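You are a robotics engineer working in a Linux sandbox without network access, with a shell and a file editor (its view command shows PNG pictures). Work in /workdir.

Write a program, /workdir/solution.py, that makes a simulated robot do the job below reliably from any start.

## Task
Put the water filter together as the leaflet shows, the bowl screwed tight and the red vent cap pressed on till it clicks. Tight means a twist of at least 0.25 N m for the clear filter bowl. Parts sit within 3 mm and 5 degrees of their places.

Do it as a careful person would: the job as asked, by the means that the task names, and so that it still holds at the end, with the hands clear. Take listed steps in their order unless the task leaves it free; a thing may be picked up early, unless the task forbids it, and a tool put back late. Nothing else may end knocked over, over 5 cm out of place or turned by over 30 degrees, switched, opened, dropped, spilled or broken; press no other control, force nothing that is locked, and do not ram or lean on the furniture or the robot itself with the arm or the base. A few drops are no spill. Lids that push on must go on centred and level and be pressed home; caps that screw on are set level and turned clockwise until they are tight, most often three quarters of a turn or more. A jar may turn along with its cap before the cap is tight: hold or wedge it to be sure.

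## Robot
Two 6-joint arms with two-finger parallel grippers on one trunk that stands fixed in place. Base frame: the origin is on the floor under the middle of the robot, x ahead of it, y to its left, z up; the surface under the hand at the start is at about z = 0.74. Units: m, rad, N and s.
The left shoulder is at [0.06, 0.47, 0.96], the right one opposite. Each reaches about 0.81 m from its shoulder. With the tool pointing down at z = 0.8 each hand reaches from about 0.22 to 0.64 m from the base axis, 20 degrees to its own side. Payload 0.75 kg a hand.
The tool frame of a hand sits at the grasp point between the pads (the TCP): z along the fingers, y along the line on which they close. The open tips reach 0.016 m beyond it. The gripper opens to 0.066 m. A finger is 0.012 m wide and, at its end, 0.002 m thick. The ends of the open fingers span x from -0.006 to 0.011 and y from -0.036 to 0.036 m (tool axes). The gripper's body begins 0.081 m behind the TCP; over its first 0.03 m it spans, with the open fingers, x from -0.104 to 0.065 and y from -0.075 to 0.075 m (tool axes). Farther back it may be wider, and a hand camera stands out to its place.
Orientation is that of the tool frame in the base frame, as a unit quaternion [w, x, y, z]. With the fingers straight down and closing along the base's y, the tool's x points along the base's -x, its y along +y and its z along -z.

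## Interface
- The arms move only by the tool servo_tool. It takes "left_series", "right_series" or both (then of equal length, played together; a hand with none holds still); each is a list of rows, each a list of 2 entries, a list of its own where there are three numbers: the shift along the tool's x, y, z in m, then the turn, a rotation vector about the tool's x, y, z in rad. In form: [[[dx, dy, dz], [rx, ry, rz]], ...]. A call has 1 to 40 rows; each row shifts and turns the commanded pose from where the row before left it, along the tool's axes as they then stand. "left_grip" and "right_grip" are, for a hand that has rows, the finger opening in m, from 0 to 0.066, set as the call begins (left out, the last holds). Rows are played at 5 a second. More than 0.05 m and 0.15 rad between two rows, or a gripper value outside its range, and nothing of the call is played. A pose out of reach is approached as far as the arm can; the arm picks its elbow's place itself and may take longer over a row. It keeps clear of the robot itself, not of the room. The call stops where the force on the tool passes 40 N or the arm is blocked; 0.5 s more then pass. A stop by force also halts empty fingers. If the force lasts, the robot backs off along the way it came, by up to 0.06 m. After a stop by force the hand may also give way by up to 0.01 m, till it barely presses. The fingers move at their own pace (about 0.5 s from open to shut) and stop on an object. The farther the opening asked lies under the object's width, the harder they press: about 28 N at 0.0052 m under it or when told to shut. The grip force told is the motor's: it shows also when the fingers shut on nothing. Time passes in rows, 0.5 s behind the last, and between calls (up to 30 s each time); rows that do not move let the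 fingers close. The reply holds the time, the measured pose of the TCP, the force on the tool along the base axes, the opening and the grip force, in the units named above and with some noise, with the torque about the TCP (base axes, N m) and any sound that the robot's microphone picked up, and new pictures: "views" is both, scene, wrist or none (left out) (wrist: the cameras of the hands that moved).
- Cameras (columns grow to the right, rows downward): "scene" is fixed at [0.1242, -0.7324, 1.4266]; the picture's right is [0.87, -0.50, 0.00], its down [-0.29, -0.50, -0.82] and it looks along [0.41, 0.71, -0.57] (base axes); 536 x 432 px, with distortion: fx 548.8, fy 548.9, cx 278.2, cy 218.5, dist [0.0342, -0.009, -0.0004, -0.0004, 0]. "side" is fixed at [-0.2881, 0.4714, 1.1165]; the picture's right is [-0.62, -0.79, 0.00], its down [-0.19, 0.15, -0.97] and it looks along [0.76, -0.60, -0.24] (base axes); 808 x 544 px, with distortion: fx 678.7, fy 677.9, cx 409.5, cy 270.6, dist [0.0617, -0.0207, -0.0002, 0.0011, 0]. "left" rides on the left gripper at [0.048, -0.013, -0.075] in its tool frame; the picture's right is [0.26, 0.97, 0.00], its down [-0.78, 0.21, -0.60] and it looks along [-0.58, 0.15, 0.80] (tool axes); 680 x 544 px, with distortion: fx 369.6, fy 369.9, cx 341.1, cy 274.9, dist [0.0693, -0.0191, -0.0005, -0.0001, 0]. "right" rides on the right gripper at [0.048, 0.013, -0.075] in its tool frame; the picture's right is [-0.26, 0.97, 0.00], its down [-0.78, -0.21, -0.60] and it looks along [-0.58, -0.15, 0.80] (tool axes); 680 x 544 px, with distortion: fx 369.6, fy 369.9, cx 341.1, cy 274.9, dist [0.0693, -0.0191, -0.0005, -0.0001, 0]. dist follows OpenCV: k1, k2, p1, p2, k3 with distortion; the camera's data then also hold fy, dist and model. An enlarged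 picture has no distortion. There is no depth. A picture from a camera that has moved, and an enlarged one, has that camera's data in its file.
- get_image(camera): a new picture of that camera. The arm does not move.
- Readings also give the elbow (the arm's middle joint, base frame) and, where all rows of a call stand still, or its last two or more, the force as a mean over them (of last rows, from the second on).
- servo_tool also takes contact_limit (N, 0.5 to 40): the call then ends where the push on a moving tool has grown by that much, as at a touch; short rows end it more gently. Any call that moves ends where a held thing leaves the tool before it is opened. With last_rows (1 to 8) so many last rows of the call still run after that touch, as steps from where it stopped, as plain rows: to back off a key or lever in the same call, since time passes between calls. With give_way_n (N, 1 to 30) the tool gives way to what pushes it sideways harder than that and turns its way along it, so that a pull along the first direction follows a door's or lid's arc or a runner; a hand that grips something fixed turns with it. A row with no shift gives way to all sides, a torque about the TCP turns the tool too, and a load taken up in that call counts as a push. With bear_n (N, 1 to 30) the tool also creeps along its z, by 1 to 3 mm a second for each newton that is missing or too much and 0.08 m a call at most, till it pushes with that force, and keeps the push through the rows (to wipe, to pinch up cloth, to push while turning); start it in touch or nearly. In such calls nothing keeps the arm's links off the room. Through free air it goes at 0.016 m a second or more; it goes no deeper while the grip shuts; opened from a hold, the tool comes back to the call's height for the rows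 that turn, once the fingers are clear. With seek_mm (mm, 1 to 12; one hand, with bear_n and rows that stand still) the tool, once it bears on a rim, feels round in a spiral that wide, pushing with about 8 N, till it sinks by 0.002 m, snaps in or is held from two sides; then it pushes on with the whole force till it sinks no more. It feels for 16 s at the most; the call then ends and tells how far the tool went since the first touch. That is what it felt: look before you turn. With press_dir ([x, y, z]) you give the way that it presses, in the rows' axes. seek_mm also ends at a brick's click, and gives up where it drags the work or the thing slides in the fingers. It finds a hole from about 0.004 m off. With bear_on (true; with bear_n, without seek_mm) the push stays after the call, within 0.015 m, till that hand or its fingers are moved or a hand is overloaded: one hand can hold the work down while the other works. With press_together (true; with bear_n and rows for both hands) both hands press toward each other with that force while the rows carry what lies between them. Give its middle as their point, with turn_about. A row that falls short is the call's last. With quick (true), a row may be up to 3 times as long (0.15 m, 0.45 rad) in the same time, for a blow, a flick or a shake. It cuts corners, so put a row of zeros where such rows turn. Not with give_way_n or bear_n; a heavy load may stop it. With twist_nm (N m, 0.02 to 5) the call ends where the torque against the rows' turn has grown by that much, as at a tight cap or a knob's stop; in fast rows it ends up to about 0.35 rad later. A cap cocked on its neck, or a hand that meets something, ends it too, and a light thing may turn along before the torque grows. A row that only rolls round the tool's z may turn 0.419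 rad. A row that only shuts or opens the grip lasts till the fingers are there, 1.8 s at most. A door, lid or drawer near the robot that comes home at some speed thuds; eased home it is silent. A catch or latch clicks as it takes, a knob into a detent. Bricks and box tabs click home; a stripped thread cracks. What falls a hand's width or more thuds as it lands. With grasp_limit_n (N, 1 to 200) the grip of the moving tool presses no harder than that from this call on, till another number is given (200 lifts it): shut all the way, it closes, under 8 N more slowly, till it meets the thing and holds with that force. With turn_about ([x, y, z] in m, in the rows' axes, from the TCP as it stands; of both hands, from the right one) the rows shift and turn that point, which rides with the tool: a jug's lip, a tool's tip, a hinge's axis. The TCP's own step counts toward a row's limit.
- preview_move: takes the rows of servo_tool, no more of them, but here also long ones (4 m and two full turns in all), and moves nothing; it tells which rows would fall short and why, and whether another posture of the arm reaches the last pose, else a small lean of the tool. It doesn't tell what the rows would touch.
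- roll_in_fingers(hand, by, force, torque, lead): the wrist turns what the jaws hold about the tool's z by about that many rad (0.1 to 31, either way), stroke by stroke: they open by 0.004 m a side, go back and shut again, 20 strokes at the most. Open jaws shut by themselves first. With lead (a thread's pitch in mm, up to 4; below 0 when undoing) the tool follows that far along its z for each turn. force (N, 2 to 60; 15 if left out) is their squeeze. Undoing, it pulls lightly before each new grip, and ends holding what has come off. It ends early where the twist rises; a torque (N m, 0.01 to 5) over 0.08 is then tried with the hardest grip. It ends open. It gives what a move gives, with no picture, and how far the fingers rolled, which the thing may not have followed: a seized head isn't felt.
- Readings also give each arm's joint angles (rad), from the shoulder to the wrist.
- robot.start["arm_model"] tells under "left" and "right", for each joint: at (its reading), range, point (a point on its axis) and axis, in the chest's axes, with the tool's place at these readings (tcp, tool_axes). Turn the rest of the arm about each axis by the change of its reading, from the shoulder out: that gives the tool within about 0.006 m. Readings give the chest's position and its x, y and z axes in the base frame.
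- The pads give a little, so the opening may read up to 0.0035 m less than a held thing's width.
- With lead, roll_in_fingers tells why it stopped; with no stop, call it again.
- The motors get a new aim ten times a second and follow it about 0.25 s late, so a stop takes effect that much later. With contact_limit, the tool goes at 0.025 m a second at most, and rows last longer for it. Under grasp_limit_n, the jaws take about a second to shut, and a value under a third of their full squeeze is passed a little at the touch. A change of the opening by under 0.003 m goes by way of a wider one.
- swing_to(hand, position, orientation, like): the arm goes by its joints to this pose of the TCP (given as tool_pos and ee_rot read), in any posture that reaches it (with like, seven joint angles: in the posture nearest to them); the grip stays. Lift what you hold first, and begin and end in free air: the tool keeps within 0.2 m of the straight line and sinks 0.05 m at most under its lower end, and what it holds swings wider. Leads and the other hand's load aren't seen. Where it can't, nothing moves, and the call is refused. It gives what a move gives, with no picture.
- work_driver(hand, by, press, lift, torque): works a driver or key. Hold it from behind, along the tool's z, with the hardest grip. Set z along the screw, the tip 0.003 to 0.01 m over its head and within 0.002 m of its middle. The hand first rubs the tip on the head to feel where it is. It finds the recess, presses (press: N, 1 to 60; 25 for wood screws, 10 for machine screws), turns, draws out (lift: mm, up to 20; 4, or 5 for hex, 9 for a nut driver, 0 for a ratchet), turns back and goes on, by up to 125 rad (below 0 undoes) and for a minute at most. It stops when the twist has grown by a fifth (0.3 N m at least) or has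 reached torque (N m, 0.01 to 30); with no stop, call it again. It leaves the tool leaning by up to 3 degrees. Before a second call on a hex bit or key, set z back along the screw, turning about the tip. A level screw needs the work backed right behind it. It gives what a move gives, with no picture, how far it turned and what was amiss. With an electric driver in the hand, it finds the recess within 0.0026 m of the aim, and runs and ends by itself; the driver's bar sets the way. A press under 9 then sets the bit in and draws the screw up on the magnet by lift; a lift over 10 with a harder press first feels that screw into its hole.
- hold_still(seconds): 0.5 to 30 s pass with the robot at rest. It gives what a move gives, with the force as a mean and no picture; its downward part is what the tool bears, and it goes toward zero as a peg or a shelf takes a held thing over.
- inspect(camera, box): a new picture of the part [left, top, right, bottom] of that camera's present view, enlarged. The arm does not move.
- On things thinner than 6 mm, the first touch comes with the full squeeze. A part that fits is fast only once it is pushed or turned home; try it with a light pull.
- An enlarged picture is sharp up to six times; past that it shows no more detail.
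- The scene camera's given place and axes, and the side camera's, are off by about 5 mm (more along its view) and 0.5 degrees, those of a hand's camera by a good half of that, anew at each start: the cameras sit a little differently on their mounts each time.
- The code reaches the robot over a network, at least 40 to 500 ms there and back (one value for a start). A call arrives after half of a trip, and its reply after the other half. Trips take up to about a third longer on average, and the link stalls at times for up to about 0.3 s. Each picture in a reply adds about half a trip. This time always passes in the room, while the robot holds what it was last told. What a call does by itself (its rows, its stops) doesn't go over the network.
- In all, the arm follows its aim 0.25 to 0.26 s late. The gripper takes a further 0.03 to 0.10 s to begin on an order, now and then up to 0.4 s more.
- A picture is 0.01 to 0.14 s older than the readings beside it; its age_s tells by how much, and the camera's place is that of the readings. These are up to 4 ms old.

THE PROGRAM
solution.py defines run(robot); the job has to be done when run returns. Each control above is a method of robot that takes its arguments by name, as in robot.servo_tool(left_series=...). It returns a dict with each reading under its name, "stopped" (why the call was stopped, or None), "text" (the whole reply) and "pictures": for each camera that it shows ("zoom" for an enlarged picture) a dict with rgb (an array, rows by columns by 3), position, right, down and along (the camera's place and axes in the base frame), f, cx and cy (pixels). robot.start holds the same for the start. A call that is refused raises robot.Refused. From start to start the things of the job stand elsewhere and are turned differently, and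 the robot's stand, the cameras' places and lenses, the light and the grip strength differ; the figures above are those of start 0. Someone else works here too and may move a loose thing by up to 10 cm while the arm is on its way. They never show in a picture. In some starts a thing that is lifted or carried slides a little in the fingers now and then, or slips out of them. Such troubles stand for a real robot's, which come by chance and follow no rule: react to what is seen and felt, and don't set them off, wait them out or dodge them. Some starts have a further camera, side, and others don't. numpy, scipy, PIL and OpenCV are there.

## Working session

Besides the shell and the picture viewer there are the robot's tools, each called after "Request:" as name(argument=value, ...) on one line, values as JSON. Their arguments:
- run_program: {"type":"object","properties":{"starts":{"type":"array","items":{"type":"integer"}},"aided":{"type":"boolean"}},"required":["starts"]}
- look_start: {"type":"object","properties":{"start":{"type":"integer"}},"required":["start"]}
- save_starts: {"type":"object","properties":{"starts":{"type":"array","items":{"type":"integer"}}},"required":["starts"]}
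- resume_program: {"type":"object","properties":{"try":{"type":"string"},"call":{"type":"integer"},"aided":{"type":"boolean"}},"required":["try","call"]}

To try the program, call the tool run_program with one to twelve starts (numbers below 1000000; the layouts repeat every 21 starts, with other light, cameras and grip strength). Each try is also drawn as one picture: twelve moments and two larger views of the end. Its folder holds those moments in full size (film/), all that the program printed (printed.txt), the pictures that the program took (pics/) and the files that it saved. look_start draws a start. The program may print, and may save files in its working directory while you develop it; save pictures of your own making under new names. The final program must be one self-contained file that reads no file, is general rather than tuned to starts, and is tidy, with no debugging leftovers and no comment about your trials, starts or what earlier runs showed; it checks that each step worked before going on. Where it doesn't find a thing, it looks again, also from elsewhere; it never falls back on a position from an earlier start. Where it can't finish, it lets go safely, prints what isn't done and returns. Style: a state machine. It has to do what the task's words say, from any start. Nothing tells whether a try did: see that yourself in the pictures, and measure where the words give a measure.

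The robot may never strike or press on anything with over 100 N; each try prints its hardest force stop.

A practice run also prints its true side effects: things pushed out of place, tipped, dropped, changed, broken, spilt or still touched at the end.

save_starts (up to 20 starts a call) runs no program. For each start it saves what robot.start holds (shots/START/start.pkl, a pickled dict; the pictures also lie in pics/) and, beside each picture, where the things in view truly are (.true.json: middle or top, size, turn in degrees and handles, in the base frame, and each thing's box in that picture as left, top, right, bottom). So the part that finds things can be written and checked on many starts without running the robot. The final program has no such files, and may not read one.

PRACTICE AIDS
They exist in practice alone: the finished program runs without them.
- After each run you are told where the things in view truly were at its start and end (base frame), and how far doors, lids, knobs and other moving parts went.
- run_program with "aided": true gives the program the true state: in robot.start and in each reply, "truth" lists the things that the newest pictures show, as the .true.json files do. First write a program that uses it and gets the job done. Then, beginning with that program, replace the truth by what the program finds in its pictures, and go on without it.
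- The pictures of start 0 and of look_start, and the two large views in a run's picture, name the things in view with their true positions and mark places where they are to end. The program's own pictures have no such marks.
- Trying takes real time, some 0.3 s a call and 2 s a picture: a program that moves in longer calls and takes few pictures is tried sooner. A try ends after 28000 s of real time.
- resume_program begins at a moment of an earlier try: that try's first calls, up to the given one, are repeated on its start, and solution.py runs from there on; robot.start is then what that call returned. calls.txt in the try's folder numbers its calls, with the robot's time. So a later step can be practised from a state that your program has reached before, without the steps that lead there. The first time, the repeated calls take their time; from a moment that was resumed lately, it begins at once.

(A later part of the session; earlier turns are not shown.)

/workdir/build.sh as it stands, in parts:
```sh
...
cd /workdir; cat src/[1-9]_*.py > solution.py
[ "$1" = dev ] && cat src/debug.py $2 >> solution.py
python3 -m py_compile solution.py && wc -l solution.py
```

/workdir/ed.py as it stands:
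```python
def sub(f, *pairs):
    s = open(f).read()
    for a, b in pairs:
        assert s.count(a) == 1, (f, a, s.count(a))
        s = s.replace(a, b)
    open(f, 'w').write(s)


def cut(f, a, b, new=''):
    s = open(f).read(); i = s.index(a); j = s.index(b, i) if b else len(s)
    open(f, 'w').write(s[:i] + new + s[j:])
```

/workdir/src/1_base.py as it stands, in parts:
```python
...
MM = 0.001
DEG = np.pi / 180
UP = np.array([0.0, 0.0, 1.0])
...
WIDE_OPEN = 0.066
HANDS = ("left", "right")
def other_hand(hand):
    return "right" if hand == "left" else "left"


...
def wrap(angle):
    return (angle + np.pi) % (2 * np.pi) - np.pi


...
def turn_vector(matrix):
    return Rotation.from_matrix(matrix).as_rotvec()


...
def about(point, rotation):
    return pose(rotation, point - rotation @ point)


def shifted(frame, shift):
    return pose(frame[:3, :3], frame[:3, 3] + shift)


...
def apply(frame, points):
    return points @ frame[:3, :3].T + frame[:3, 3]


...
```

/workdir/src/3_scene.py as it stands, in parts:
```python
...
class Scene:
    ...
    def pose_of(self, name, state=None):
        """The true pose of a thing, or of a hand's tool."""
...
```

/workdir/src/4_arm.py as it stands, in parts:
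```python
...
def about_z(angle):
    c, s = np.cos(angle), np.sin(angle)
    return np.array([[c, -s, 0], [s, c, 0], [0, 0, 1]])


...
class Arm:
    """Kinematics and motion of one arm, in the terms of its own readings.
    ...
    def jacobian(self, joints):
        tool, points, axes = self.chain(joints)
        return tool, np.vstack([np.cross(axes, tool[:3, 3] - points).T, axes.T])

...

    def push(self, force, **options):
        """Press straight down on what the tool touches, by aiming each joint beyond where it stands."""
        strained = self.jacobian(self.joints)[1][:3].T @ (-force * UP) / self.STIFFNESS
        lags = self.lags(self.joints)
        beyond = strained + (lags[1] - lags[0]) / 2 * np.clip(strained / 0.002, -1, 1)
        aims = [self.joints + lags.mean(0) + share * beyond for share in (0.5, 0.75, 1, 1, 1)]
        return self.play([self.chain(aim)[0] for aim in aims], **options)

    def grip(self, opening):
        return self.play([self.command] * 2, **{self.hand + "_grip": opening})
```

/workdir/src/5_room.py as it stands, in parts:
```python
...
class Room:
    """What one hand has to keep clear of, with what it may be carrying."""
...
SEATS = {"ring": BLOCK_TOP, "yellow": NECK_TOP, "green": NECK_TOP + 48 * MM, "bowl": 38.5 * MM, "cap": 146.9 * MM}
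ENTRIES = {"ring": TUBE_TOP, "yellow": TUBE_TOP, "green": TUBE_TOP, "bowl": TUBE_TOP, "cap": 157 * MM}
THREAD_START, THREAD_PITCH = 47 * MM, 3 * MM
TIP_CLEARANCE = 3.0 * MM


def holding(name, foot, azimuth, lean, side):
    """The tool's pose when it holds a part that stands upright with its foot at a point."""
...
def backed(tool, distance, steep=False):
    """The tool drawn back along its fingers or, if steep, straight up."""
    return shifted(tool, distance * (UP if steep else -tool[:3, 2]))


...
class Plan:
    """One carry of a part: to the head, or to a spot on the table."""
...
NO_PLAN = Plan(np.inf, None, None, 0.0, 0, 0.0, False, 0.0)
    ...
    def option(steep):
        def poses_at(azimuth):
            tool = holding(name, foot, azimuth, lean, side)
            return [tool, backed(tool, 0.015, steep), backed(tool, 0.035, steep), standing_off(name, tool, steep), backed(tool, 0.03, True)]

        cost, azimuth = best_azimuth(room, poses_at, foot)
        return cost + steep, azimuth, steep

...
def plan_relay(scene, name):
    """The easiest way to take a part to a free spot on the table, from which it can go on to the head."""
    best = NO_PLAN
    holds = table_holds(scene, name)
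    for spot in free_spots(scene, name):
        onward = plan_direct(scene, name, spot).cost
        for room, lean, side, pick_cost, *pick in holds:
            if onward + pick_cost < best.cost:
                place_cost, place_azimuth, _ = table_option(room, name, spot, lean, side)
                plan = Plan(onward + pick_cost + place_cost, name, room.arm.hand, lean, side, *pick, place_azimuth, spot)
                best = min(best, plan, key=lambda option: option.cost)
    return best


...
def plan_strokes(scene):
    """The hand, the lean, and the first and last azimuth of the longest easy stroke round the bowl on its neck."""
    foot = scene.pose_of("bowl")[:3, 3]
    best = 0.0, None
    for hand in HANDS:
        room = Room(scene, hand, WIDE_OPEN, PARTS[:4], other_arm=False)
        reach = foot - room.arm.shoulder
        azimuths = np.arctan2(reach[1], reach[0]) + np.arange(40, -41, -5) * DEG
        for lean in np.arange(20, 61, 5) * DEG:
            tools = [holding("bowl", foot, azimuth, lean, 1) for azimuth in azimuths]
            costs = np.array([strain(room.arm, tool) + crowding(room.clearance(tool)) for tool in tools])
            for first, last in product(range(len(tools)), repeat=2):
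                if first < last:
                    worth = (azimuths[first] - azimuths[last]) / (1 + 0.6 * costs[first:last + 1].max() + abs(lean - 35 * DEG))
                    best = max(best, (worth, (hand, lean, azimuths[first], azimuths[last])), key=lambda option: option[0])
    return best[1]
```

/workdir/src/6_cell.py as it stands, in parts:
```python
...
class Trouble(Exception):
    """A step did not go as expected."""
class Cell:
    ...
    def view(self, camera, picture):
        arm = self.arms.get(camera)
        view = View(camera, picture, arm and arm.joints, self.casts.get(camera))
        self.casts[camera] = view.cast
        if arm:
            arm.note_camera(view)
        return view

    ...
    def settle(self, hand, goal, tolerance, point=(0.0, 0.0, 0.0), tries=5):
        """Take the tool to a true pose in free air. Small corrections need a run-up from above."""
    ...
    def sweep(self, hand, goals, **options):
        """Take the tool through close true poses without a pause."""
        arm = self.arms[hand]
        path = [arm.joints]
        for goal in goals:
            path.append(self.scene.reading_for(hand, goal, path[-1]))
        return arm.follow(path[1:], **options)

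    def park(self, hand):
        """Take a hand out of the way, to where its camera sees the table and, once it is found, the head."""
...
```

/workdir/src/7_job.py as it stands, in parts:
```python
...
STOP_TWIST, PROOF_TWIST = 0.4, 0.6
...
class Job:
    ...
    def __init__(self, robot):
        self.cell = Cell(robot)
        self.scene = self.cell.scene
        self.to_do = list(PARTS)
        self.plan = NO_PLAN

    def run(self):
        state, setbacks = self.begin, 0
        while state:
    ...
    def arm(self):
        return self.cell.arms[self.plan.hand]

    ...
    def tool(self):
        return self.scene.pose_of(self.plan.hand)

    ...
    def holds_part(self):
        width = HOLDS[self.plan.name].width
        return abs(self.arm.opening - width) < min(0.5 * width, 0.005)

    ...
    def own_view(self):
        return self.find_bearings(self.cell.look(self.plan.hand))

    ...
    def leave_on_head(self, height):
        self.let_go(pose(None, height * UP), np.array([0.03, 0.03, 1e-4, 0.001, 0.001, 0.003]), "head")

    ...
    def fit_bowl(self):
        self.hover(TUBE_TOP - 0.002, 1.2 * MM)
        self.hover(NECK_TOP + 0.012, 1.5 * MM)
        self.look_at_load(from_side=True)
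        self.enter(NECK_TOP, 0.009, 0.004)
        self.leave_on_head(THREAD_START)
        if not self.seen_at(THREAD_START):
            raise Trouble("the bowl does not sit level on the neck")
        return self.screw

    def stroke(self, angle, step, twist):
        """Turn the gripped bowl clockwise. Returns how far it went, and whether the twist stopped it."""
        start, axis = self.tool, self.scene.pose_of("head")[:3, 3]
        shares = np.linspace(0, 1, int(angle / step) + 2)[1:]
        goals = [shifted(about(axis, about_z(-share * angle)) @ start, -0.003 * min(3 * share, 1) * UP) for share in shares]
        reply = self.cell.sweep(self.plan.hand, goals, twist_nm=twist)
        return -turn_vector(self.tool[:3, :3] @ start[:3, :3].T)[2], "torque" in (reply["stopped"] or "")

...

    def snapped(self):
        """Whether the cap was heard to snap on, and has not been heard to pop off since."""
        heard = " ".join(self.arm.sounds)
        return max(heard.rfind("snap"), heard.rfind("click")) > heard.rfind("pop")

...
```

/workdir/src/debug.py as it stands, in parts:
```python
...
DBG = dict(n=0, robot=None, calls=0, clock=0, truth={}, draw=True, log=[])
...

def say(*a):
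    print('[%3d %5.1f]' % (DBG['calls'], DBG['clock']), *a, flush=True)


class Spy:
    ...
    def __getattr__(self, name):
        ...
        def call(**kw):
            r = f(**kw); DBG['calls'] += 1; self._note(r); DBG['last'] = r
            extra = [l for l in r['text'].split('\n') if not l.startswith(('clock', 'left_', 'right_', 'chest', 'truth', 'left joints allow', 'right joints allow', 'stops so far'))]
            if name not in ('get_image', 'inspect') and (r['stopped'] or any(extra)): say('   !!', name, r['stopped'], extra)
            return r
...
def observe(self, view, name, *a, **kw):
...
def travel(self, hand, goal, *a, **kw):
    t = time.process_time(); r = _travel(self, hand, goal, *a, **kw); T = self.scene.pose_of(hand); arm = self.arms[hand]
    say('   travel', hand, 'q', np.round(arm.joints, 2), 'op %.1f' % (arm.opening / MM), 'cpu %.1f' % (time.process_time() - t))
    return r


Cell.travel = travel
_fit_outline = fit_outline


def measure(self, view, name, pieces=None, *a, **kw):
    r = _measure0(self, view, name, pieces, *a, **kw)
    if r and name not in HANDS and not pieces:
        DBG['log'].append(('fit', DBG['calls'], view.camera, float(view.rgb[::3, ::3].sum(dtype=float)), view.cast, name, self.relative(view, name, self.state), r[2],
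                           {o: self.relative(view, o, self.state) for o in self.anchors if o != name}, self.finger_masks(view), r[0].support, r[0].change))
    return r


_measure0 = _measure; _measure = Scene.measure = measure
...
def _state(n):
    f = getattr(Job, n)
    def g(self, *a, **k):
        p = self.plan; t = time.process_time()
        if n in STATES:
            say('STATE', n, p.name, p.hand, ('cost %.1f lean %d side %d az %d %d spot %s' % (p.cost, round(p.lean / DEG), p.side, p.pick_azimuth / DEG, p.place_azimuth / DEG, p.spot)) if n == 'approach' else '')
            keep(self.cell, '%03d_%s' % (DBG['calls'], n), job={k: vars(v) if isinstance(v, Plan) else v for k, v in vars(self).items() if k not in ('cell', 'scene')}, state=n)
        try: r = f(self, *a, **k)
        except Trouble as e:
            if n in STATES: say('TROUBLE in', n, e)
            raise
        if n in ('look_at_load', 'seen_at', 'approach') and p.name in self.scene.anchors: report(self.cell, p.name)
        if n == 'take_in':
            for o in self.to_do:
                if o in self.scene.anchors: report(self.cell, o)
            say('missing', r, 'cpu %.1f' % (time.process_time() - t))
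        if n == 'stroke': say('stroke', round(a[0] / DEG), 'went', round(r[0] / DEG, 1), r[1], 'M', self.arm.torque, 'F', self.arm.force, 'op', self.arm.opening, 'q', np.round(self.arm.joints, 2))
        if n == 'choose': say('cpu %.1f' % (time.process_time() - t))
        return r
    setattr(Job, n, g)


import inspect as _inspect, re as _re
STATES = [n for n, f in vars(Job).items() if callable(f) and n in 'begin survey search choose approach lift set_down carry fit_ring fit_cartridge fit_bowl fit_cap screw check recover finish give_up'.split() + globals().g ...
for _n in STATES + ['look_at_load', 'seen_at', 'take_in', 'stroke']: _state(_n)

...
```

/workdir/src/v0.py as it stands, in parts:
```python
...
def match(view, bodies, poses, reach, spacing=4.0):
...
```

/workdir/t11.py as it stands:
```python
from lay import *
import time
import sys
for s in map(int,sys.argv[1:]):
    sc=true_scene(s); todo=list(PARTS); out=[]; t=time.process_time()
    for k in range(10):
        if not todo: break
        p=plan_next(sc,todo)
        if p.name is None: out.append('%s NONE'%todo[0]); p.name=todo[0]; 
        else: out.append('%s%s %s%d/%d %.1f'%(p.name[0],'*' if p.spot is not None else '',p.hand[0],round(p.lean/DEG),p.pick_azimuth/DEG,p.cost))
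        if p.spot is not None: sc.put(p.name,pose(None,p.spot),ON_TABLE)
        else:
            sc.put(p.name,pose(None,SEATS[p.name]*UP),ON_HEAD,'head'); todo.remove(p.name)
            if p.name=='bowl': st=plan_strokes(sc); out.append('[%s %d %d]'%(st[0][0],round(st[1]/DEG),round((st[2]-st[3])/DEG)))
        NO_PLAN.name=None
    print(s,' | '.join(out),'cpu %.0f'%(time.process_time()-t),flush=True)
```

```bash
cd /workdir
cat > v.sh <<'E'
#!/bin/sh
# ./v.sh RUN [from to] : brief log, or the full one between two calls
f=$(ls -d /workdir/runs/$1* | tail -1)/printed.txt
if [ -n "$2" ]; then awk -v a=$2 -v b=$3 '{ if (match($0,/^\[ *[0-9]+/)) n=substr($0,2,RLENGTH-1)+0; if (n>=a && n<=b) print }' $f | cut -c1-190
else grep -E "STATE (approach|fit|screw|search|set_down|recover|give)|TROUBLE|!!|stroke|Fitted|Not done|Traceback|Error" $f | cut -c1-190; fi
E
chmod +x v.sh; ./v.sh 023_start1; ./v.sh 023_start4
```

```text
[  6  11.6] STATE approach ring left cost 0.6 lean 45 side 1 az -41 -41 spot None
[ 21  57.9] STATE fit_ring ring left 
Fitted: black seal ring.
[ 41  96.4] STATE approach yellow right cost 0.7 lean 30 side 1 az 9 42 spot None
[ 58 139.8] STATE fit_cartridge yellow right 
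Fitted: yellow softener cartridge.
[ 76 177.7] STATE approach green left cost 0.8 lean 45 side 1 az -20 -48 spot None
[ 90 210.9] STATE fit_cartridge green left 
Fitted: green carbon cartridge.
[108 246.5] STATE approach bowl right cost 1.2 lean 35 side 1 az 8 42 spot None
[126 291.6] STATE fit_bowl bowl right 
[143 330.8] STATE screw bowl right 
[149 351.1] stroke 80 went 80.2 False M [ 0.12 -0.32  0.14] F [-8.  -9.   1.5] op 0.058 q [ 0.88  0.83  1.15 -0.62  0.81  1.16]
[153 365.9] stroke 80 went 80.3 False M [-0.36  0.18 -0.27] F [-0.7  2.2  3. ] op 0.0576 q [ 0.88  0.82  1.15 -0.62  0.81  1.16]
[157 379.5] stroke 80 went 80.6 False M [-0.12  0.   -0.03] F [-5.2 -3.8  3.1] op 0.058 q [ 0.88  0.83  1.14 -0.61  0.82  1.15]
[161 392.9] stroke 80 went 80.5 False M [-0.15  0.14 -0.02] F [-4.1 -2.3  3.2] op 0.058 q [ 0.88  0.83  1.14 -0.61  0.82  1.15]
[165 407.4] stroke 80 went 80.3 False M [-0.08 -0.01 -0.02] F [-3.8 -4.1  3.1] op 0.0572 q [ 0.88  0.83  1.15 -0.62  0.81  1.16]
[169 420.8] stroke 80 went 80.3 False M [ 0.21 -0.3   0.14] F [-8.  -7.9  1.8] op 0.058 q [ 0.88  0.83  1.15 -0.62  0.81  1.16]
[173 435.5] stroke 80 went 80.0 False M [-0.05  0.02  0.06] F [-3.9 -4.3  0.1] op 0.058 q [ 0.88  0.83  1.15 -0.62  0.8   1.15]
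[177 451.0] stroke 80 went 80.7 False M [-0.21  0.12 -0.2 ] F [-0.9  1.6  3.9] op 0.0572 q [ 0.88  0.84  1.15 -0.62  0.81  1.17]
[181 465.5] stroke 80 went 80.1 False M [ 0.16 -0.3   0.21] F [-10.  -11.4   0. ] op 0.058 q [ 0.88  0.83  1.16 -0.63  0.8   1.17]
[185 480.1] stroke 80 went 80.4 False M [-0.29  0.23 -0.21] F [-0.6  1.9  3.5] op 0.0572 q [ 0.88  0.84  1.16 -0.63  0.8   1.17]
[189 493.5] stroke 80 went 80.2 False M [ 0.18 -0.07  0.18] F [-7.8 -7.8  1.3] op 0.058 q [ 0.88  0.83  1.15 -0.62  0.8   1.16]
[193 506.9] stroke 80 went 80.3 False M [ 0.2  -0.2   0.15] F [-6.7 -6.3  4. ] op 0.058 q [ 0.88  0.84  1.15 -0.63  0.8   1.17]
[197 520.3] stroke 80 went 80.0 False M [0.11 0.08 0.07] F [-6.2 -4.1  2.5] op 0.0572 q [ 0.88  0.83  1.16 -0.62  0.8   1.16]
[201 531.7]    !! servo_tool stopped in row 8 (right hand): the torque grew by the amount asked; the commanded pose is now the measured one ['stopped in row 8 (right hand): the torque grew b
[201 531.7] stroke 80 went 26.5 True M [-0.11 -0.67 -0.49] F [-8.6 -4.5  0.3] op 0.0583 q [ 0.69  0.74  1.36  0.36  0.45 -0.6 ]
[202 535.5] stroke 12 went 9.4 False M [ 0.31 -0.31  0.36] F [ 3.4  1.1 -8. ] op 0.0576 q [ 0.73  0.73  1.37  0.05  0.39 -0.16]
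[206 542.7]    !! servo_tool stopped in row 2 (right hand): the torque grew by the amount asked; the commanded pose is now the measured one ['stopped in row 2 (right hand): the torque grew b
[206 542.7] stroke 80 went 1.0 True M [-0.04 -0.66 -0.48] F [-9.8 -3.8 -0.3] op 0.0572 q [ 0.61  0.82  1.15  0.63  0.79 -1.23]
[207 544.1]    !! servo_tool stopped in row 3 (right hand): the torque grew by the amount asked; the commanded pose is now the measured one ['stopped in row 3 (right hand): the torque grew b
[207 544.1] stroke 12 went 0.9 True M [ 0.   -0.73 -0.59] F [-10.2  -4.5   1. ] op 0.0572 q [ 0.61  0.81  1.16  0.62  0.77 -1.22]
Fitted: clear filter bowl.
[216 555.9] STATE approach cap left cost 1.0 lean 50 side 1 az -26 -48 spot None
[232 591.7] STATE fit_cap cap left 
[242 617.2]    !! servo_tool None ['heard: snap']
Fitted: red vent cap.
[  6   8.8] STATE approach ring right cost 0.7 lean 45 side -1 az 18 35 spot None
[ 20  49.5] STATE fit_ring ring right 
Fitted: black seal ring.
[ 38  74.5] STATE approach yellow right cost 1.3 lean 45 side 1 az 80 42 spot None
[ 52 102.1] STATE fit_cartridge yellow right 
Fitted: yellow softener cartridge.
[ 71 131.2] STATE approach green left cost 0.8 lean 45 side 1 az -34 -42 spot None
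[ 86 160.9] STATE fit_cartridge green left 
Fitted: green carbon cartridge.
[100 178.3] STATE approach bowl right cost 1.8 lean 45 side 1 az 9 42 spot None
[119 218.2] STATE fit_bowl bowl right 
[134 244.5] STATE screw bowl right 
[141 267.2] stroke 70 went 70.0 False M [ 0.14  0.21 -0.13] F [ 8.5 -4.1  1.8] op 0.0573 q [-0.6   1.03  0.86 -0.86  0.75  1.24]
[145 280.1] stroke 70 went 69.9 False M [ 0.32  0.37 -0.34] F [15.6 -9.2  1.1] op 0.0573 q [-0.6   1.03  0.86 -0.86  0.74  1.24]
[149 293.0] stroke 70 went 69.8 False M [ 0.15  0.21 -0.08] F [ 2.5 -1.3  0. ] op 0.0577 q [-0.6   1.04  0.85 -0.85  0.74  1.23]
[153 304.4] stroke 70 went 69.9 False M [ 0.29  0.29 -0.35] F [13.7 -6.1  1.5] op 0.0581 q [-0.6   1.03  0.86 -0.86  0.74  1.24]
[157 316.1] stroke 70 went 69.8 False M [ 0.28  0.37 -0.31] F [ 5.6 -1.7  1. ] op 0.0577 q [-0.6   1.04  0.86 -0.86  0.74  1.24]
[161 328.3] stroke 70 went 70.0 False M [ 0.19  0.22 -0.2 ] F [10.8 -5.6 -0.1] op 0.0573 q [-0.6   1.04  0.85 -0.86  0.75  1.24]
[165 343.9] stroke 70 went 70.1 False M [ 0.35  0.29 -0.22] F [ 9.6 -5.8  0.4] op 0.057 q [-0.6   1.04  0.84 -0.86  0.75  1.23]
[169 355.9] stroke 70 went 70.2 False M [ 0.15  0.23 -0.16] F [ 2.  -0.5  1.4] op 0.0573 q [-0.6   1.04  0.85 -0.86  0.75  1.24]
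[173 368.5] stroke 70 went 70.0 False M [ 0.25  0.35 -0.31] F [ 6.6 -3.4  0.5] op 0.0577 q [-0.6   1.04  0.86 -0.86  0.74  1.25]
[177 380.2] stroke 70 went 70.0 False M [ 0.29  0.37 -0.29] F [12.  -6.5  1.3] op 0.0581 q [-0.6   1.05  0.84 -0.85  0.75  1.24]
[181 393.6] stroke 70 went 70.0 False M [ 0.28  0.38 -0.32] F [ 6.3 -3.8 -0.2] op 0.0577 q [-0.6   1.04  0.85 -0.86  0.74  1.24]
[185 404.8] stroke 70 went 69.9 False M [ 0.22  0.4  -0.38] F [ 6.3 -2.8  1.1] op 0.0577 q [-0.6   1.05  0.85 -0.86  0.74  1.25]
[189 419.4] stroke 70 went 69.8 False M [ 0.4   0.35 -0.25] F [11.8 -7.  -0.3] op 0.0573 q [-0.6   1.05  0.85 -0.86  0.74  1.24]
[193 430.7] stroke 70 went 69.9 False M [ 0.17 -0.13  0.25] F [-3.3  0.7 -0.4] op 0.057 q [-0.6   1.05  0.85 -0.86  0.73  1.25]
[197 442.8] stroke 70 went 70.1 False M [-0.25 -0.25  0.33] F [-12.4   8.3   0.5] op 0.0573 q [-0.6   1.05  0.85 -0.86  0.75  1.25]
[201 453.1]    !! servo_tool stopped in row 8 (left hand): the torque grew by the amount asked; the commanded pose is now the measured one ['stopped in row 8 (left hand): the torque grew by 
[201 453.1] stroke 70 went 25.8 True M [-0.63  0.03 -0.57] F [-0.2  2.6  0.1] op 0.0573 q [-0.8   0.91  1.13  0.59  0.27 -0.73]
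[202 455.3]    !! servo_tool stopped in row 5 (left hand): the torque grew by the amount asked; the commanded pose is now the measured one ['stopped in row 5 (left hand): the torque grew by 
[202 455.3] stroke 12 went 5.2 True M [-0.62  0.24 -0.64] F [0.8 0.4 1.1] op 0.0573 q [-0.77  0.91  1.14  0.29  0.21 -0.37]
[206 461.4]    !! servo_tool stopped in row 3 (left hand): the force on the tool passed its limit at 40 N (the readings are from after the stop); the commanded pose is now the measured one [
[206 461.4] stroke 70 went 6.0 False M [-0.33 -0.19 -0.65] F [-4.7 10.2 -0.4] op 0.0562 q [-0.88  0.99  0.93  0.89  0.61 -1.26]
[210 467.4]    !! servo_tool stopped in row 3 (left hand): the force on the tool passed its limit at 40 N (the readings are from after the stop); the commanded pose is now the measured one [
[210 467.4] stroke 70 went 4.1 False M [-0.37 -0.27 -0.71] F [-7.5 12.4  1.2] op 0.0562 q [-0.89  1.    0.9   0.91  0.66 -1.3 ]
[214 473.2]    !! servo_tool stopped in row 4 (left hand): the force on the tool passed its limit at 40 N (the readings are from after the stop); the commanded pose is now the measured one [
[214 473.2] stroke 70 went 6.1 False M [-0.29 -0.06 -0.6 ] F [-2.1  8.6  0.1] op 0.0562 q [-0.88  0.99  0.93  0.91  0.62 -1.27]
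[218 479.1]    !! servo_tool stopped in row 3 (left hand): the force on the tool passed its limit at 40 N (the readings are from after the stop); the commanded pose is now the measured one [
[218 479.1] stroke 70 went 5.0 False M [-0.34 -0.27 -0.62] F [-4.5 11.1  0.4] op 0.0562 q [-0.89  1.    0.92  0.91  0.64 -1.31]
[222 484.9]    !! servo_tool stopped in row 3 (left hand): the force on the tool passed its limit at 40 N (the readings are from after the stop); the commanded pose is now the measured one [
[222 484.9] stroke 70 went 5.4 False M [-0.32 -0.23 -0.62] F [-5.6 10.4  0. ] op 0.0562 q [-0.88  0.99  0.92  0.9   0.64 -1.28]
[226 490.5]    !! servo_tool stopped in row 3 (left hand): the force on the tool passed its limit at 40 N (the readings are from after the stop); the commanded pose is now the measured one [
[226 490.5] stroke 70 went 5.7 False M [-0.07 -0.29 -0.16] F [-4.7 10.4 -0.1] op 0.0562 q [-0.88  0.99  0.93  0.91  0.62 -1.28]
[230 496.1]    !! servo_tool stopped in row 3 (left hand): the force on the tool passed its limit at 40 N (the readings are from after the stop); the commanded pose is now the measured one [
[230 496.1] stroke 70 went 4.9 False M [-0.35 -0.28 -0.65] F [-8.  12.6 -0.1] op 0.0562 q [-0.89  1.    0.91  0.9   0.65 -1.28]
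[234 501.7]    !! servo_tool stopped in row 3 (left hand): the force on the tool passed its limit at 40 N (the readings are from after the stop); the commanded pose is now the measured one [
[234 501.7] stroke 70 went 5.0 False M [-0.04 -0.28 -0.23] F [-4.7  9.  -0.2] op 0.0566 q [-0.89  0.99  0.93  0.91  0.64 -1.3 ]
[238 507.4]    !! servo_tool stopped in row 3 (left hand): the force on the tool passed its limit at 40 N (the readings are from after the stop); the commanded pose is now the measured one [
[238 507.4] stroke 70 went 5.3 False M [-0.35 -0.22 -0.66] F [-5.6 10.9  0. ] op 0.0562 q [-0.88  1.    0.92  0.91  0.64 -1.28]
[242 512.3]    !! servo_tool stopped in row 3 (left hand): the force on the tool passed its limit at 40 N (the readings are from after the stop); the commanded pose is now the measured one [
[242 512.3] stroke 70 went 5.1 False M [-0.3  -0.24 -0.46] F [-5.2 11.   0.1] op 0.0562 q [-0.89  1.    0.91  0.91  0.65 -1.29]
[246 517.9]    !! servo_tool stopped in row 3 (left hand): the force on the tool passed its limit at 40 N (the readings are from after the stop); the commanded pose is now the measured one [
[246 517.9] stroke 70 went 5.5 False M [ 0.07 -0.29 -0.03] F [-4.   7.7 -0.2] op 0.0562 q [-0.88  0.99  0.93  0.91  0.62 -1.28]
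[250 523.5]    !! servo_tool stopped in row 3 (left hand): the force on the tool passed its limit at 40 N (the readings are from after the stop); the commanded pose is now the measured one [
[250 523.5] stroke 70 went 5.6 False M [-0.33 -0.25 -0.66] F [-4.9 11.1  0.3] op 0.0562 q [-0.88  0.99  0.92  0.9   0.63 -1.28]
[254 529.0]    !! servo_tool stopped in row 3 (left hand): the force on the tool passed its limit at 40 N (the readings are from after the stop); the commanded pose is now the measured one [
[254 529.0] stroke 70 went 4.8 False M [-0.41 -0.22 -0.73] F [-5.9 11.8  0.4] op 0.0562 q [-0.89  1.    0.9   0.9   0.66 -1.28]
[258 534.1]    !! servo_tool stopped in row 3 (left hand): the force on the tool passed its limit at 40 N (the readings are from after the stop); the commanded pose is now the measured one [
[258 534.1] stroke 70 went 5.4 False M [-0.1  -0.26 -0.3 ] F [-5.4 10.3 -0.3] op 0.0562 q [-0.88  0.99  0.92  0.91  0.63 -1.29]
[262 539.1]    !! servo_tool stopped in row 3 (left hand): the torque grew by the amount asked; the commanded pose is now the measured one ['stopped in row 3 (left hand): the torque grew by 
[262 539.1] stroke 70 went 4.8 True M [-0.38 -0.28 -0.68] F [-8.  13.7  0.1] op 0.0562 q [-0.89  1.    0.9   0.9   0.65 -1.27]
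[263 540.3]    !! servo_tool stopped in row 3 (left hand): the torque grew by the amount asked; the commanded pose is now the measured one ['stopped in row 3 (left hand): the torque grew by 
[263 540.3] stroke 12 went 2.2 True M [ 0.39 -0.25  0.48] F [-0.7  2.5 -0.4] op 0.0559 q [-0.87  0.98  0.95  0.9   0.59 -1.27]
Fitted: clear filter bowl.
[272 548.6] STATE approach cap left cost 0.8 lean 45 side 1 az -19 -42 spot None
[286 572.3] STATE fit_cap cap left 
[296 592.2]    !! servo_tool None ['heard: snap']
Fitted: red vent cap.
```

```bash
cd /workdir; cat e8.py | head -40; grep -v obs runs/020_start1/printed.txt | cut -c1-230 | head -50;  ./v.sh 023_start4 197 207; tail -5 runs/015_start1/printed.txt | cut -c1-200
```

```text
def experiment(robot):
    cell, extra = restore(robot, '/workdir/runs/015_start1/keep_tight.pkl')
    scene, hand, name = cell.scene, 'right', 'bowl'; arm = cell.arms[hand]
    axis = lambda: scene.pose_of('head')[:3, 3]
    def stroke(angle, sink=0.0, step=2 * DEG, **kw):
        start = scene.pose_of(hand); path = [arm.joints]; n = int(abs(angle) / step) + 1
        for k in range(1, n + 1):
            goal = shifted(about(axis(), about_z(angle * k / n)) @ start, -sink * min(1, 3 * k / n) * UP)
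            path.append(scene.reading_for(hand, goal, path[-1]))
        r = arm.follow(path[1:], **kw); T = scene.pose_of(hand)
        say('stroke', kw, round(angle / DEG), 'went', np.round(turn_vector(T[:3, :3] @ start[:3, :3].T) / DEG, 1), 'err', np.round((T[:3, 3] - goal[:3, 3]) / MM, 1), 'F', arm.force, 'M', arm.torque, 'op', arm.opening)
    for t in (.5, .65, .8, 1.0, 1.3, 1.7, 2.2):
        arm.follow([arm.joints]); say('relaxed', arm.torque)
        stroke(-25 * DEG, twist_nm=t); cell.look(hand); report(cell, name)
[306 750.4] relaxed [ 0.37 -0.13 -0.26]
[307 751.8]    !! servo_tool stopped in row 3 (right hand): the torque grew by the amount asked; the commanded pose is now the measured one ['stopped in row 3 (right hand): the torque grew by the amount asked; the commanded pose i
[307 751.8] stroke {'twist_nm': 0.5} -25 went [-0.2 -0.7 -0.4] err [-1.3 -0.4  0.2] F [-11.2  -6.   -0.3] M [ 0.12 -0.59 -0.4 ] op 0.0576
[308 752.9]   >> bowl est [516.9 -49.9 837.9] tilt 3.0 foot-head [ 2.9  3.  38.7] | true(308) [520. -50. 838.] tilt 0 yaw -150.0
[309 754.9] relaxed [0.31 0.24 0.12]
[310 756.3]    !! servo_tool stopped in row 3 (right hand): the torque grew by the amount asked; the commanded pose is now the measured one ['stopped in row 3 (right hand): the torque grew by the amount asked; the commanded pose i
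[310 756.3] stroke {'twist_nm': 0.65} -25 went [-0.1 -0.4 -0.6] err [-1.2 -0.2  0.1] F [-11.6  -6.6  -0.1] M [-0.07 -0.73 -0.48] op 0.058
[311 757.4]   >> bowl est [516.9 -49.8 838.2] tilt 3.2 foot-head [ 3.3  2.9 39. ] | true(311) [520. -50. 838.] tilt 0 yaw -150.0
[312 759.4] relaxed [ 0.41  0.   -0.06]
[313 760.9]    !! servo_tool stopped in row 3 (right hand): the torque grew by the amount asked; the commanded pose is now the measured one ['stopped in row 3 (right hand): the torque grew by the amount asked; the commanded pose i
[313 760.9] stroke {'twist_nm': 0.8} -25 went [-0.2 -0.6 -1.2] err [-1.2  0.5 -0.3] F [-9.6 -4.6 -0.5] M [ 0.06 -0.75 -0.56] op 0.058
[314 762.0]   >> bowl est [516.9 -49.2 838.1] tilt 3.4 foot-head [ 3.8  2.8 38.9] | true(314) [520. -50. 838.] tilt 0 yaw -150.0
[315 764.0] relaxed [ 0.41 -0.3  -0.29]
[316 767.0]    !! servo_tool stopped in row 7 (right hand): the force on the tool passed its limit at 40 N (the readings are from after the stop); the commanded pose is now the measured one ['stopped in row 7 (right hand): the for
[316 767.0] stroke {'twist_nm': 1.0} -25 went [-0.1 -1.8 -7.7] err [ 0.4  3.1 -0.6] F [-2.4 -1.  -0.1] M [-0.08  0.08  0.07] op 0.0569
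[317 768.1]   >> bowl est [518.4 -46.2 837.8] tilt 4.9 foot-head [ 6.9  4.9 38.8] | true(317) [520. -50. 838.] tilt 0 yaw -150.0
[318 770.0] relaxed [ 0.43 -0.19 -0.09]
[319 773.6]    !! servo_tool stopped in row 8 (right hand): the force on the tool passed its limit at 40 N (the readings are from after the stop); the commanded pose is now the measured one ['stopped in row 8 (right hand): the for
[319 773.6] stroke {'twist_nm': 1.3} -25 went [  0.3  -1.3 -10.2] err [ 0.8  5.4 -0.5] F [1.1 3.  0.5] M [ 0.06 -0.67 -0.55] op 0.0554
[320 774.7]   >> bowl est [521.5 -41.9 837.3] tilt 6.2 foot-head [11.2  8.3 38.4] | true(320) [520. -50. 838.] tilt 0 yaw -151.0
[321 776.7] relaxed [ 0.48 -0.44 -0.23]
[322 778.7]    !! servo_tool stopped in row 4 (right hand): the force on the tool passed its limit at 40 N (the readings are from after the stop); the commanded pose is now the measured one ['stopped in row 4 (right hand): the for
[322 778.7] stroke {'twist_nm': 1.7} -25 went [ 0.1 -0.4 -5.4] err [-1.4  3.8 -0.2] F [-0.3  0.4 -0.1] M [-0.2   0.58  0.18] op 0.0547
[323 779.9]   >> bowl est [523.9 -40.9 837.3] tilt 6.5 foot-head [13.8  8.8 38.4] | true(323) [520. -50. 838.] tilt 0 yaw -152.0
[324 781.8] relaxed [ 0.52 -0.55 -0.07]
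[325 786.7] stroke {'twist_nm': 2.2} -25 went [  0.3  -0.7 -23.8] err [2.  1.2 3.1] F [ 14.1  12.5 -11.6] M [-0.16  0.24  0.07] op 0.0536
[326 787.9]   >> bowl est [529.5 -43.7 840.5] tilt 6.8 foot-head [18.9  3.7 41.7] | true(326) [520. -50. 838.] tilt 0 yaw -152.0
[197 442.8] stroke 70 went 70.1 False M [-0.25 -0.25  0.33] F [-12.4   8.3   0.5] op 0.0573 q [-0.6   1.05  0.85 -0.86  0.75  1.25]
[201 453.1]    !! servo_tool stopped in row 8 (left hand): the torque grew by the amount asked; the commanded pose is now the measured one ['stopped in row 8 (left hand): the torque grew by 
[201 453.1] stroke 70 went 25.8 True M [-0.63  0.03 -0.57] F [-0.2  2.6  0.1] op 0.0573 q [-0.8   0.91  1.13  0.59  0.27 -0.73]
[202 455.3]    !! servo_tool stopped in row 5 (left hand): the torque grew by the amount asked; the commanded pose is now the measured one ['stopped in row 5 (left hand): the torque grew by 
[202 455.3] stroke 12 went 5.2 True M [-0.62  0.24 -0.64] F [0.8 0.4 1.1] op 0.0573 q [-0.77  0.91  1.14  0.29  0.21 -0.37]
[206 461.4]    !! servo_tool stopped in row 3 (left hand): the force on the tool passed its limit at 40 N (the readings are from after the stop); the commanded pose is now the measured one [
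[206 461.4] stroke 70 went 6.0 False M [-0.33 -0.19 -0.65] F [-4.7 10.2 -0.4] op 0.0562 q [-0.88  0.99  0.93  0.89  0.61 -1.26]
right_elbow: [0.2719, -0.32, 1.121]
right joints allow a turn about the tool's z of: [4.189, -1.745]
chest position: [0.0001, 0.0004, 0.96]
chest axes: [[1.0, 0.0, -0.0002], [0.0, 1.0, -0.0001], [0.0002, 0.0001, 1.0]]
[305 747.7] KEEP tight at call 305
```

```bash
cd /workdir; cat > tmp/p.py <<'E'
from ed import *
sub('src/4_arm.py',
('''    def push(self, force, **options):
        """Press straight down on what the tool touches, by aiming each joint beyond where it stands."""
        strained = self.jacobian(self.joints)[1][:3].T @ (-force * UP) / self.STIFFNESS
''','''    def push(self, force, twist=0.0, **options):
        """Press straight down and twist clockwise, by aiming each joint beyond where it stands."""
        strained = -self.jacobian(self.joints)[1].T @ np.append(force * UP, twist * UP) / self.STIFFNESS
'''))
cut('src/7_job.py','    def stroke(self, angle, step, twist):','    def snapped(self):','''    def round_bowl(self, azimuth):
        """The tool's pose with the fingers round the bowl, as deep as that has been screwed."""
        height = max(THREAD_START - THREAD_PITCH * self.turned / (2 * np.pi), SEATS["bowl"])
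        return holding("bowl", apply(self.scene.pose_of("head"), height * UP), azimuth, self.plan.lean, 1)

    def screw(self):
        """Bring the open fingers round the bowl on its neck. Strokes go from the pick to the place azimuth."""
        self.plan = plan_strokes(self.scene)
        if self.plan is NO_PLAN:
            raise Trouble("no hand can turn the bowl")
        hand, middle = self.plan.hand, (self.plan.pick_azimuth + self.plan.place_azimuth) / 2
        self.cell.park(other_hand(hand))
        self.cell.travel(hand, backed(self.round_bowl(middle), 0.08), WIDE_OPEN)
        self.scene.observe(self.own_view(), "bowl", surprise=4.0)
        self.cell.settle(hand, self.round_bowl(middle), 1.5 * MM)
        return self.stroke

    def stroke(self):
        """Swing the open fingers back, grip the bowl and turn it clockwise as far as the arm goes."""
        hand, first, last = self.plan.hand, self.plan.pick_azimuth, self.plan.place_azimuth
        if self.turned > 1.7 * THREAD_LENGTH:
            raise Trouble("the bowl turns without getting tight")
        azimuth = first - wrap(first - np.arctan2(*self.tool[1::-1, 2]))
        self.cell.sweep(hand, [self.round_bowl(a) for a in np.linspace(azimuth, first, int(abs(first - azimuth) / (6 * DEG)) + 2)])
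        self.arm.grip(0.0)
        if not self.holds_part():
            raise Trouble("the fingers did not close on the bowl")
        step = 2 * DEG if self.turned + first - last > THREAD_LENGTH else 4 * DEG
        start, axis = self.tool, self.scene.pose_of("head")[:3, 3]
        goals = [shifted(about(axis, about_z(share * (last - first))) @ start, -0.003 * min(3 * share, 1) * UP)
                 for share in np.linspace(0, 1, int((first - last) / step) + 1)[1:]]
        stopped = self.cell.sweep(hand, goals, twist_nm=STOP_TWIST)["stopped"]
        self.turned -= turn_vector(self.tool[:3, :3] @ start[:3, :3].T)[2]
        if stopped:
            return self.prove_tight
        self.arm.grip(WIDE_OPEN)
        return self.stroke

    def prove_tight(self):
        """The bowl is tight if it stands against a steady twist well above the one asked for."""
        self.arm.push(2.0, PROOF_TWIST)
        twist = -self.arm.torque[2]
        self.arm.push(0.0, **{self.plan.hand + "_grip": WIDE_OPEN})
        if twist < 0.8 * PROOF_TWIST:
            return self.stroke
        if self.turned < 0.8 * THREAD_LENGTH:
            raise Trouble("the bowl jams before it is screwed down")
        self.leave_on_head(SEATS["bowl"])
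        return self.check

''')
sub('src/7_job.py',
('''        self.plan = NO_PLAN

    def run''','''        self.plan = NO_PLAN
        self.turned = 0.0

    def run'''),
('''        self.leave_on_head(THREAD_START)
''','''        self.leave_on_head(THREAD_START)
        self.turned = 0.0
'''))
sub('src/5_room.py',
('THREAD_START, THREAD_PITCH = 47 * MM, 3 * MM\n','THREAD_START, THREAD_PITCH = 47 * MM, 3 * MM\nTHREAD_LENGTH = 2 * np.pi * (THREAD_START - SEATS["bowl"]) / THREAD_PITCH\n'),
('''"""The hand, the lean, and the first and last azimuth of the longest easy stroke round the bowl on its neck."""''','''"""The longest easy stroke round the bowl on its neck."""'''),
('    best = 0.0, None\n    for hand in HANDS:\n        room = Room(scene, hand, WIDE_OPEN','    best = NO_PLAN\n    for hand in HANDS:\n        room = Room(scene, hand, WIDE_OPEN'),
('''                    worth = (azimuths[first] - azimuths[last]) / (1 + 0.6 * costs[first:last + 1].max() + abs(lean - 35 * DEG))
                    best = max(best, (worth, (hand, lean, azimuths[first], azimuths[last])), key=lambda option: option[0])
    return best[1]''','''                    cost = (1 + 0.6 * costs[first:last + 1].max() + abs(lean - 35 * DEG)) / (azimuths[first] - azimuths[last])
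                    plan = Plan(cost, "bowl", hand, lean, 1, azimuths[first], False, azimuths[last])
                    best = min(best, plan, key=lambda option: option.cost)
    return best'''))
sub('src/debug.py',
('''def say(*a):
    print('[%3d %5.1f]' % (DBG['calls'], DBG['clock']), *a, flush=True)
''','''_print = print


def say(*a):
    with open('log.txt', 'a') as f: _print('[%3d %5.1f]' % (DBG['calls'], DBG['clock']), *a, file=f)


def print(*a):
    say('PRINT', *a)
    if not str(a[0]).startswith('Fitted'): _print('[%d]' % DBG['calls'], *a, flush=True)
'''),
("say('   !!', name, r['stopped'], extra)","say('   !!', name, [l[:110] for l in extra])"),
("        if n == 'stroke': say('stroke', round(a[0] / DEG), 'went', round(r[0] / DEG, 1), r[1], 'M', self.arm.torque, 'F', self.arm.force, 'op', self.arm.opening, 'q', np.round(self.arm.joints, 2))\n",
 "        if n == 'stroke': say('turned', round(self.turned / DEG), r.__name__, 'M', self.arm.torque, 'F', self.arm.force)\n"),
("    setattr(Job, n, g)","    g.__name__ = n; setattr(Job, n, g)"),
("fit_cap screw check","fit_cap screw stroke prove_tight check"),
("'seen_at', 'take_in', 'stroke']","'seen_at', 'take_in']"),
("Cell.travel = travel\n","""Cell.travel = travel
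_push = Arm.push


def push(self, force, twist=0.0, **kw):
    before = self.tool; r = _push(self, force, twist, **kw)
    say('   push', force, twist, 'moved', np.round((self.tool - before)[:3, 3] / MM, 1), 'deg', np.round(turn_vector(self.tool[:3, :3] @ before[:3, :3].T) / DEG, 1), 'F', self.force, 'M', self.torque)
    return r


Arm.push = push
"""))
sub('t11.py',("st[0][0],round(st[1]/DEG),round((st[2]-st[3])/DEG)","st.hand[0],round(st.lean/DEG),round((st.pick_azimuth-st.place_azimuth)/DEG)"))
E
python3 tmp/p.py; ./build.sh dev
cat > v.sh <<'E'
#!/bin/sh
# ./v.sh RUN [from to] : brief log, or the full one between two calls
f=$(ls -d /workdir/runs/$1* | tail -1)/log.txt
if [ -n "$2" ]; then awk -v a=$2 -v b=$3 '{ if (match($0,/^\[ *[0-9]+/)) n=substr($0,2,RLENGTH-1)+0; if (n>=a && n<=b) print }' $f | cut -c1-190
else grep -E "STATE (approach|fit|screw|search|set_down|recover|give|review)|TROUBLE|!!|push|prove_tight M|Not done|Traceback|Error" $f | cut -c1-170; fi
E
```

```text
2004 solution.py
```

Request:
run_program(starts=[0,2,3,5,6,7], aided=true)

```text
start 0: the program ran to its end; ended at 497 s after 225 calls; force stops 0; side effects: none; picture: runs/024_start0/film.png
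truly, at the start (base frame, m): black seal ring middle [0.51, 0.029, 0.744], turned -79.0 degrees; yellow softener cartridge middle [0.313, -0.025, 0.764], turned 174.0 degrees; green carbon cartridge middle [0.345, 0.261, 0.756], turned -19.0 degrees; clear filter bowl middle [0.502, -0.361, 0.799], turned -62.0 degrees; red vent cap middle [0.317, 0.095, 0.748], turned -83.0 degrees
truly, at the end (base frame, m): black seal ring middle [0.51, 0.029, 0.744], turned -79.0 degrees; yellow softener cartridge middle [0.313, -0.025, 0.764], turned 174.0 degrees; green carbon cartridge middle [0.345, 0.261, 0.756], turned -19.0 degrees; clear filter bowl middle [0.502, -0.361, 0.799], turned -62.0 degrees; red vent cap middle [0.317, 0.095, 0.748], turned -83.0 degrees; leaflet middle [0.756, -0.106, 0.873], turned -83.0 degrees
[16] Setback: the left hand does not come to its place.
[32] Setback: the left hand does not come to its place.
[48] Setback: the left hand does not come to its place.
[64] Setback: the left hand does not come to its place.
[81] Setback: the left hand does not come to its place.
[97] Setback: the left hand does not come to its place.
[113] Setback: the left hand does not come to its place.
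[129] Setback: the left hand does not come to its place.
[145] Setback: the left hand does not come to its place.
[161] Setback: the left hand does not come to its place.
[177] Setback: the left hand does not come to its place.
[193] Setback: the left hand does not come to its place.
[209] Setback: the left hand does not come to its place.
[225] Setback: the left hand does not come to its place.
[225] Not done: black seal ring, yellow softener cartridge, green carbon cartridge, clear filter bowl, red vent cap.

start 2: the program ran to its end; ended at 51 s after 17 calls; force stops 2, the hardest at 48 N; side effects: filter seal is still touched; picture: runs/024_start2/film.png
truly, at the start (base frame, m): black seal ring middle [0.526, 0.053, 0.744], turned 8.0 degrees; yellow softener cartridge middle [0.463, -0.243, 0.764], turned -161.0 degrees; green carbon cartridge middle [0.436, 0.084, 0.756], turned 95.0 degrees; clear filter bowl middle [0.43, -0.038, 0.799], turned -157.0 degrees; red vent cap middle [0.375, 0.084, 0.748], turned -101.0 degrees
truly, at the end (base frame, m): black seal ring middle [0.521, 0.056, 0.754], turned 10.0 degrees; yellow softener cartridge middle [0.463, -0.243, 0.764], turned -161.0 degrees; green carbon cartridge middle [0.436, 0.084, 0.756], turned 95.0 degrees; clear filter bowl middle [0.43, -0.038, 0.799], turned -157.0 degrees; red vent cap middle [0.375, 0.084, 0.748], turned -101.0 degrees; leaflet middle [0.734, -0.097, 0.873], turned -89.0 degrees
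[17] Setback: the left hand was stopped on its way.
[17] Not done: black seal ring, yellow softener cartridge, green carbon cartridge, clear filter bowl, red vent cap.

start 3: the program ran to its end; ended at 832 s after 323 calls; force stops 19, the hardest at 40 N; side effects: none; picture: runs/024_start3/film.png
truly, at the start (base frame, m): black seal ring middle [0.495, -0.262, 0.744], turned -175.0 degrees; yellow softener cartridge middle [0.342, 0.0, 0.764], turned 80.0 degrees; green carbon cartridge middle [0.459, 0.038, 0.756], turned -147.0 degrees; clear filter bowl middle [0.558, -0.144, 0.799], turned 142.0 degrees; red vent cap middle [0.565, 0.143, 0.748], turned 162.0 degrees
truly, at the end (base frame, m): black seal ring middle [0.519, -0.05, 0.774], turned 178.0 degrees; yellow softener cartridge middle [0.521, -0.05, 0.817], turned 63.0 degrees; green carbon cartridge middle [0.52, -0.05, 0.857], turned -171.0 degrees; clear filter bowl middle [0.52, -0.05, 0.838], turned 130.0 degrees; red vent cap middle [0.565, 0.143, 0.748], turned 162.0 degrees; leaflet middle [0.786, -0.062, 0.873], turned -97.0 degrees
[323] Setback: the bowl turns without getting tight.
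[323] Not done: clear filter bowl, red vent cap.

start 5: the program ran to its end; ended at 1195 s after 554 calls; force stops 22, the hardest at 40 N; side effects: none; picture: runs/024_start5/film.png
truly, at the start (base frame, m): black seal ring middle [0.409, 0.059, 0.744], turned -46.0 degrees; yellow softener cartridge middle [0.425, -0.219, 0.764], turned -5.0 degrees; green carbon cartridge middle [0.624, 0.151, 0.756], turned 133.0 degrees; clear filter bowl middle [0.505, -0.314, 0.799], turned 102.0 degrees; red vent cap middle [0.464, 0.242, 0.748], turned -8.0 degrees
truly, at the end (base frame, m): black seal ring middle [0.52, -0.05, 0.774], turned -55.0 degrees; yellow softener cartridge middle [0.519, -0.05, 0.817], turned 32.0 degrees; green carbon cartridge middle [0.52, -0.051, 0.857], turned 141.0 degrees; clear filter bowl middle [0.52, -0.05, 0.838], turned 87.0 degrees; red vent cap middle [0.464, 0.242, 0.748], turned -8.0 degrees; leaflet middle [0.729, -0.138, 0.873], turned -97.0 degrees
[554] Setback: the bowl turns without getting tight.
[554] Not done: clear filter bowl, red vent cap.

start 6: the program ran to its end; ended at 965 s after 440 calls; force stops 20, the hardest at 40 N; side effects: none; picture: runs/024_start6/film.png
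truly, at the start (base frame, m): black seal ring middle [0.471, 0.038, 0.744], turned 12.0 degrees; yellow softener cartridge middle [0.483, -0.198, 0.764], turned -36.0 degrees; green carbon cartridge middle [0.61, -0.226, 0.756], turned -45.0 degrees; clear filter bowl middle [0.553, -0.32, 0.799], turned -118.0 degrees; red vent cap middle [0.51, 0.248, 0.748], turned 70.0 degrees
truly, at the end (base frame, m): black seal ring middle [0.569, -0.1, 0.774], turned -2.0 degrees; yellow softener cartridge middle [0.57, -0.1, 0.817], turned -60.0 degrees; green carbon cartridge middle [0.571, -0.099, 0.857], turned 31.0 degrees; clear filter bowl middle [0.57, -0.1, 0.838], turned -100.0 degrees; red vent cap middle [0.51, 0.248, 0.748], turned 70.0 degrees; leaflet middle [0.809, 0.02, 0.873], turned -107.0 degrees
[440] Setback: the bowl turns without getting tight.
[440] Not done: clear filter bowl, red vent cap.

start 7: the program ran to its end; ended at 149 s after 69 calls; force stops 0; side effects: filter seal is still touched; picture: runs/024_start7/film.png
truly, at the start (base frame, m): black seal ring middle [0.45, 0.196, 0.744], turned -108.0 degrees; yellow softener cartridge middle [0.365, -0.127, 0.764], turned -146.0 degrees; green carbon cartridge middle [0.526, 0.313, 0.756], turned -63.0 degrees; clear filter bowl middle [0.435, -0.005, 0.799], turned 127.0 degrees; red vent cap middle [0.487, 0.076, 0.748], turned 128.0 degrees
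truly, at the end (base frame, m): black seal ring middle [0.52, -0.051, 0.796], turned -164.0 degrees; yellow softener cartridge middle [0.365, -0.127, 0.764], turned -146.0 degrees; green carbon cartridge middle [0.526, 0.313, 0.756], turned -63.0 degrees; clear filter bowl middle [0.435, -0.005, 0.799], turned 127.0 degrees; red vent cap middle [0.487, 0.076, 0.748], turned 128.0 degrees; leaflet middle [0.742, 0.077, 0.873], turned -74.0 degrees
[69] Setback: the black seal ring does not go on.
[69] Not done: black seal ring, yellow softener cartridge, green carbon cartridge, clear filter bowl, red vent cap.
```

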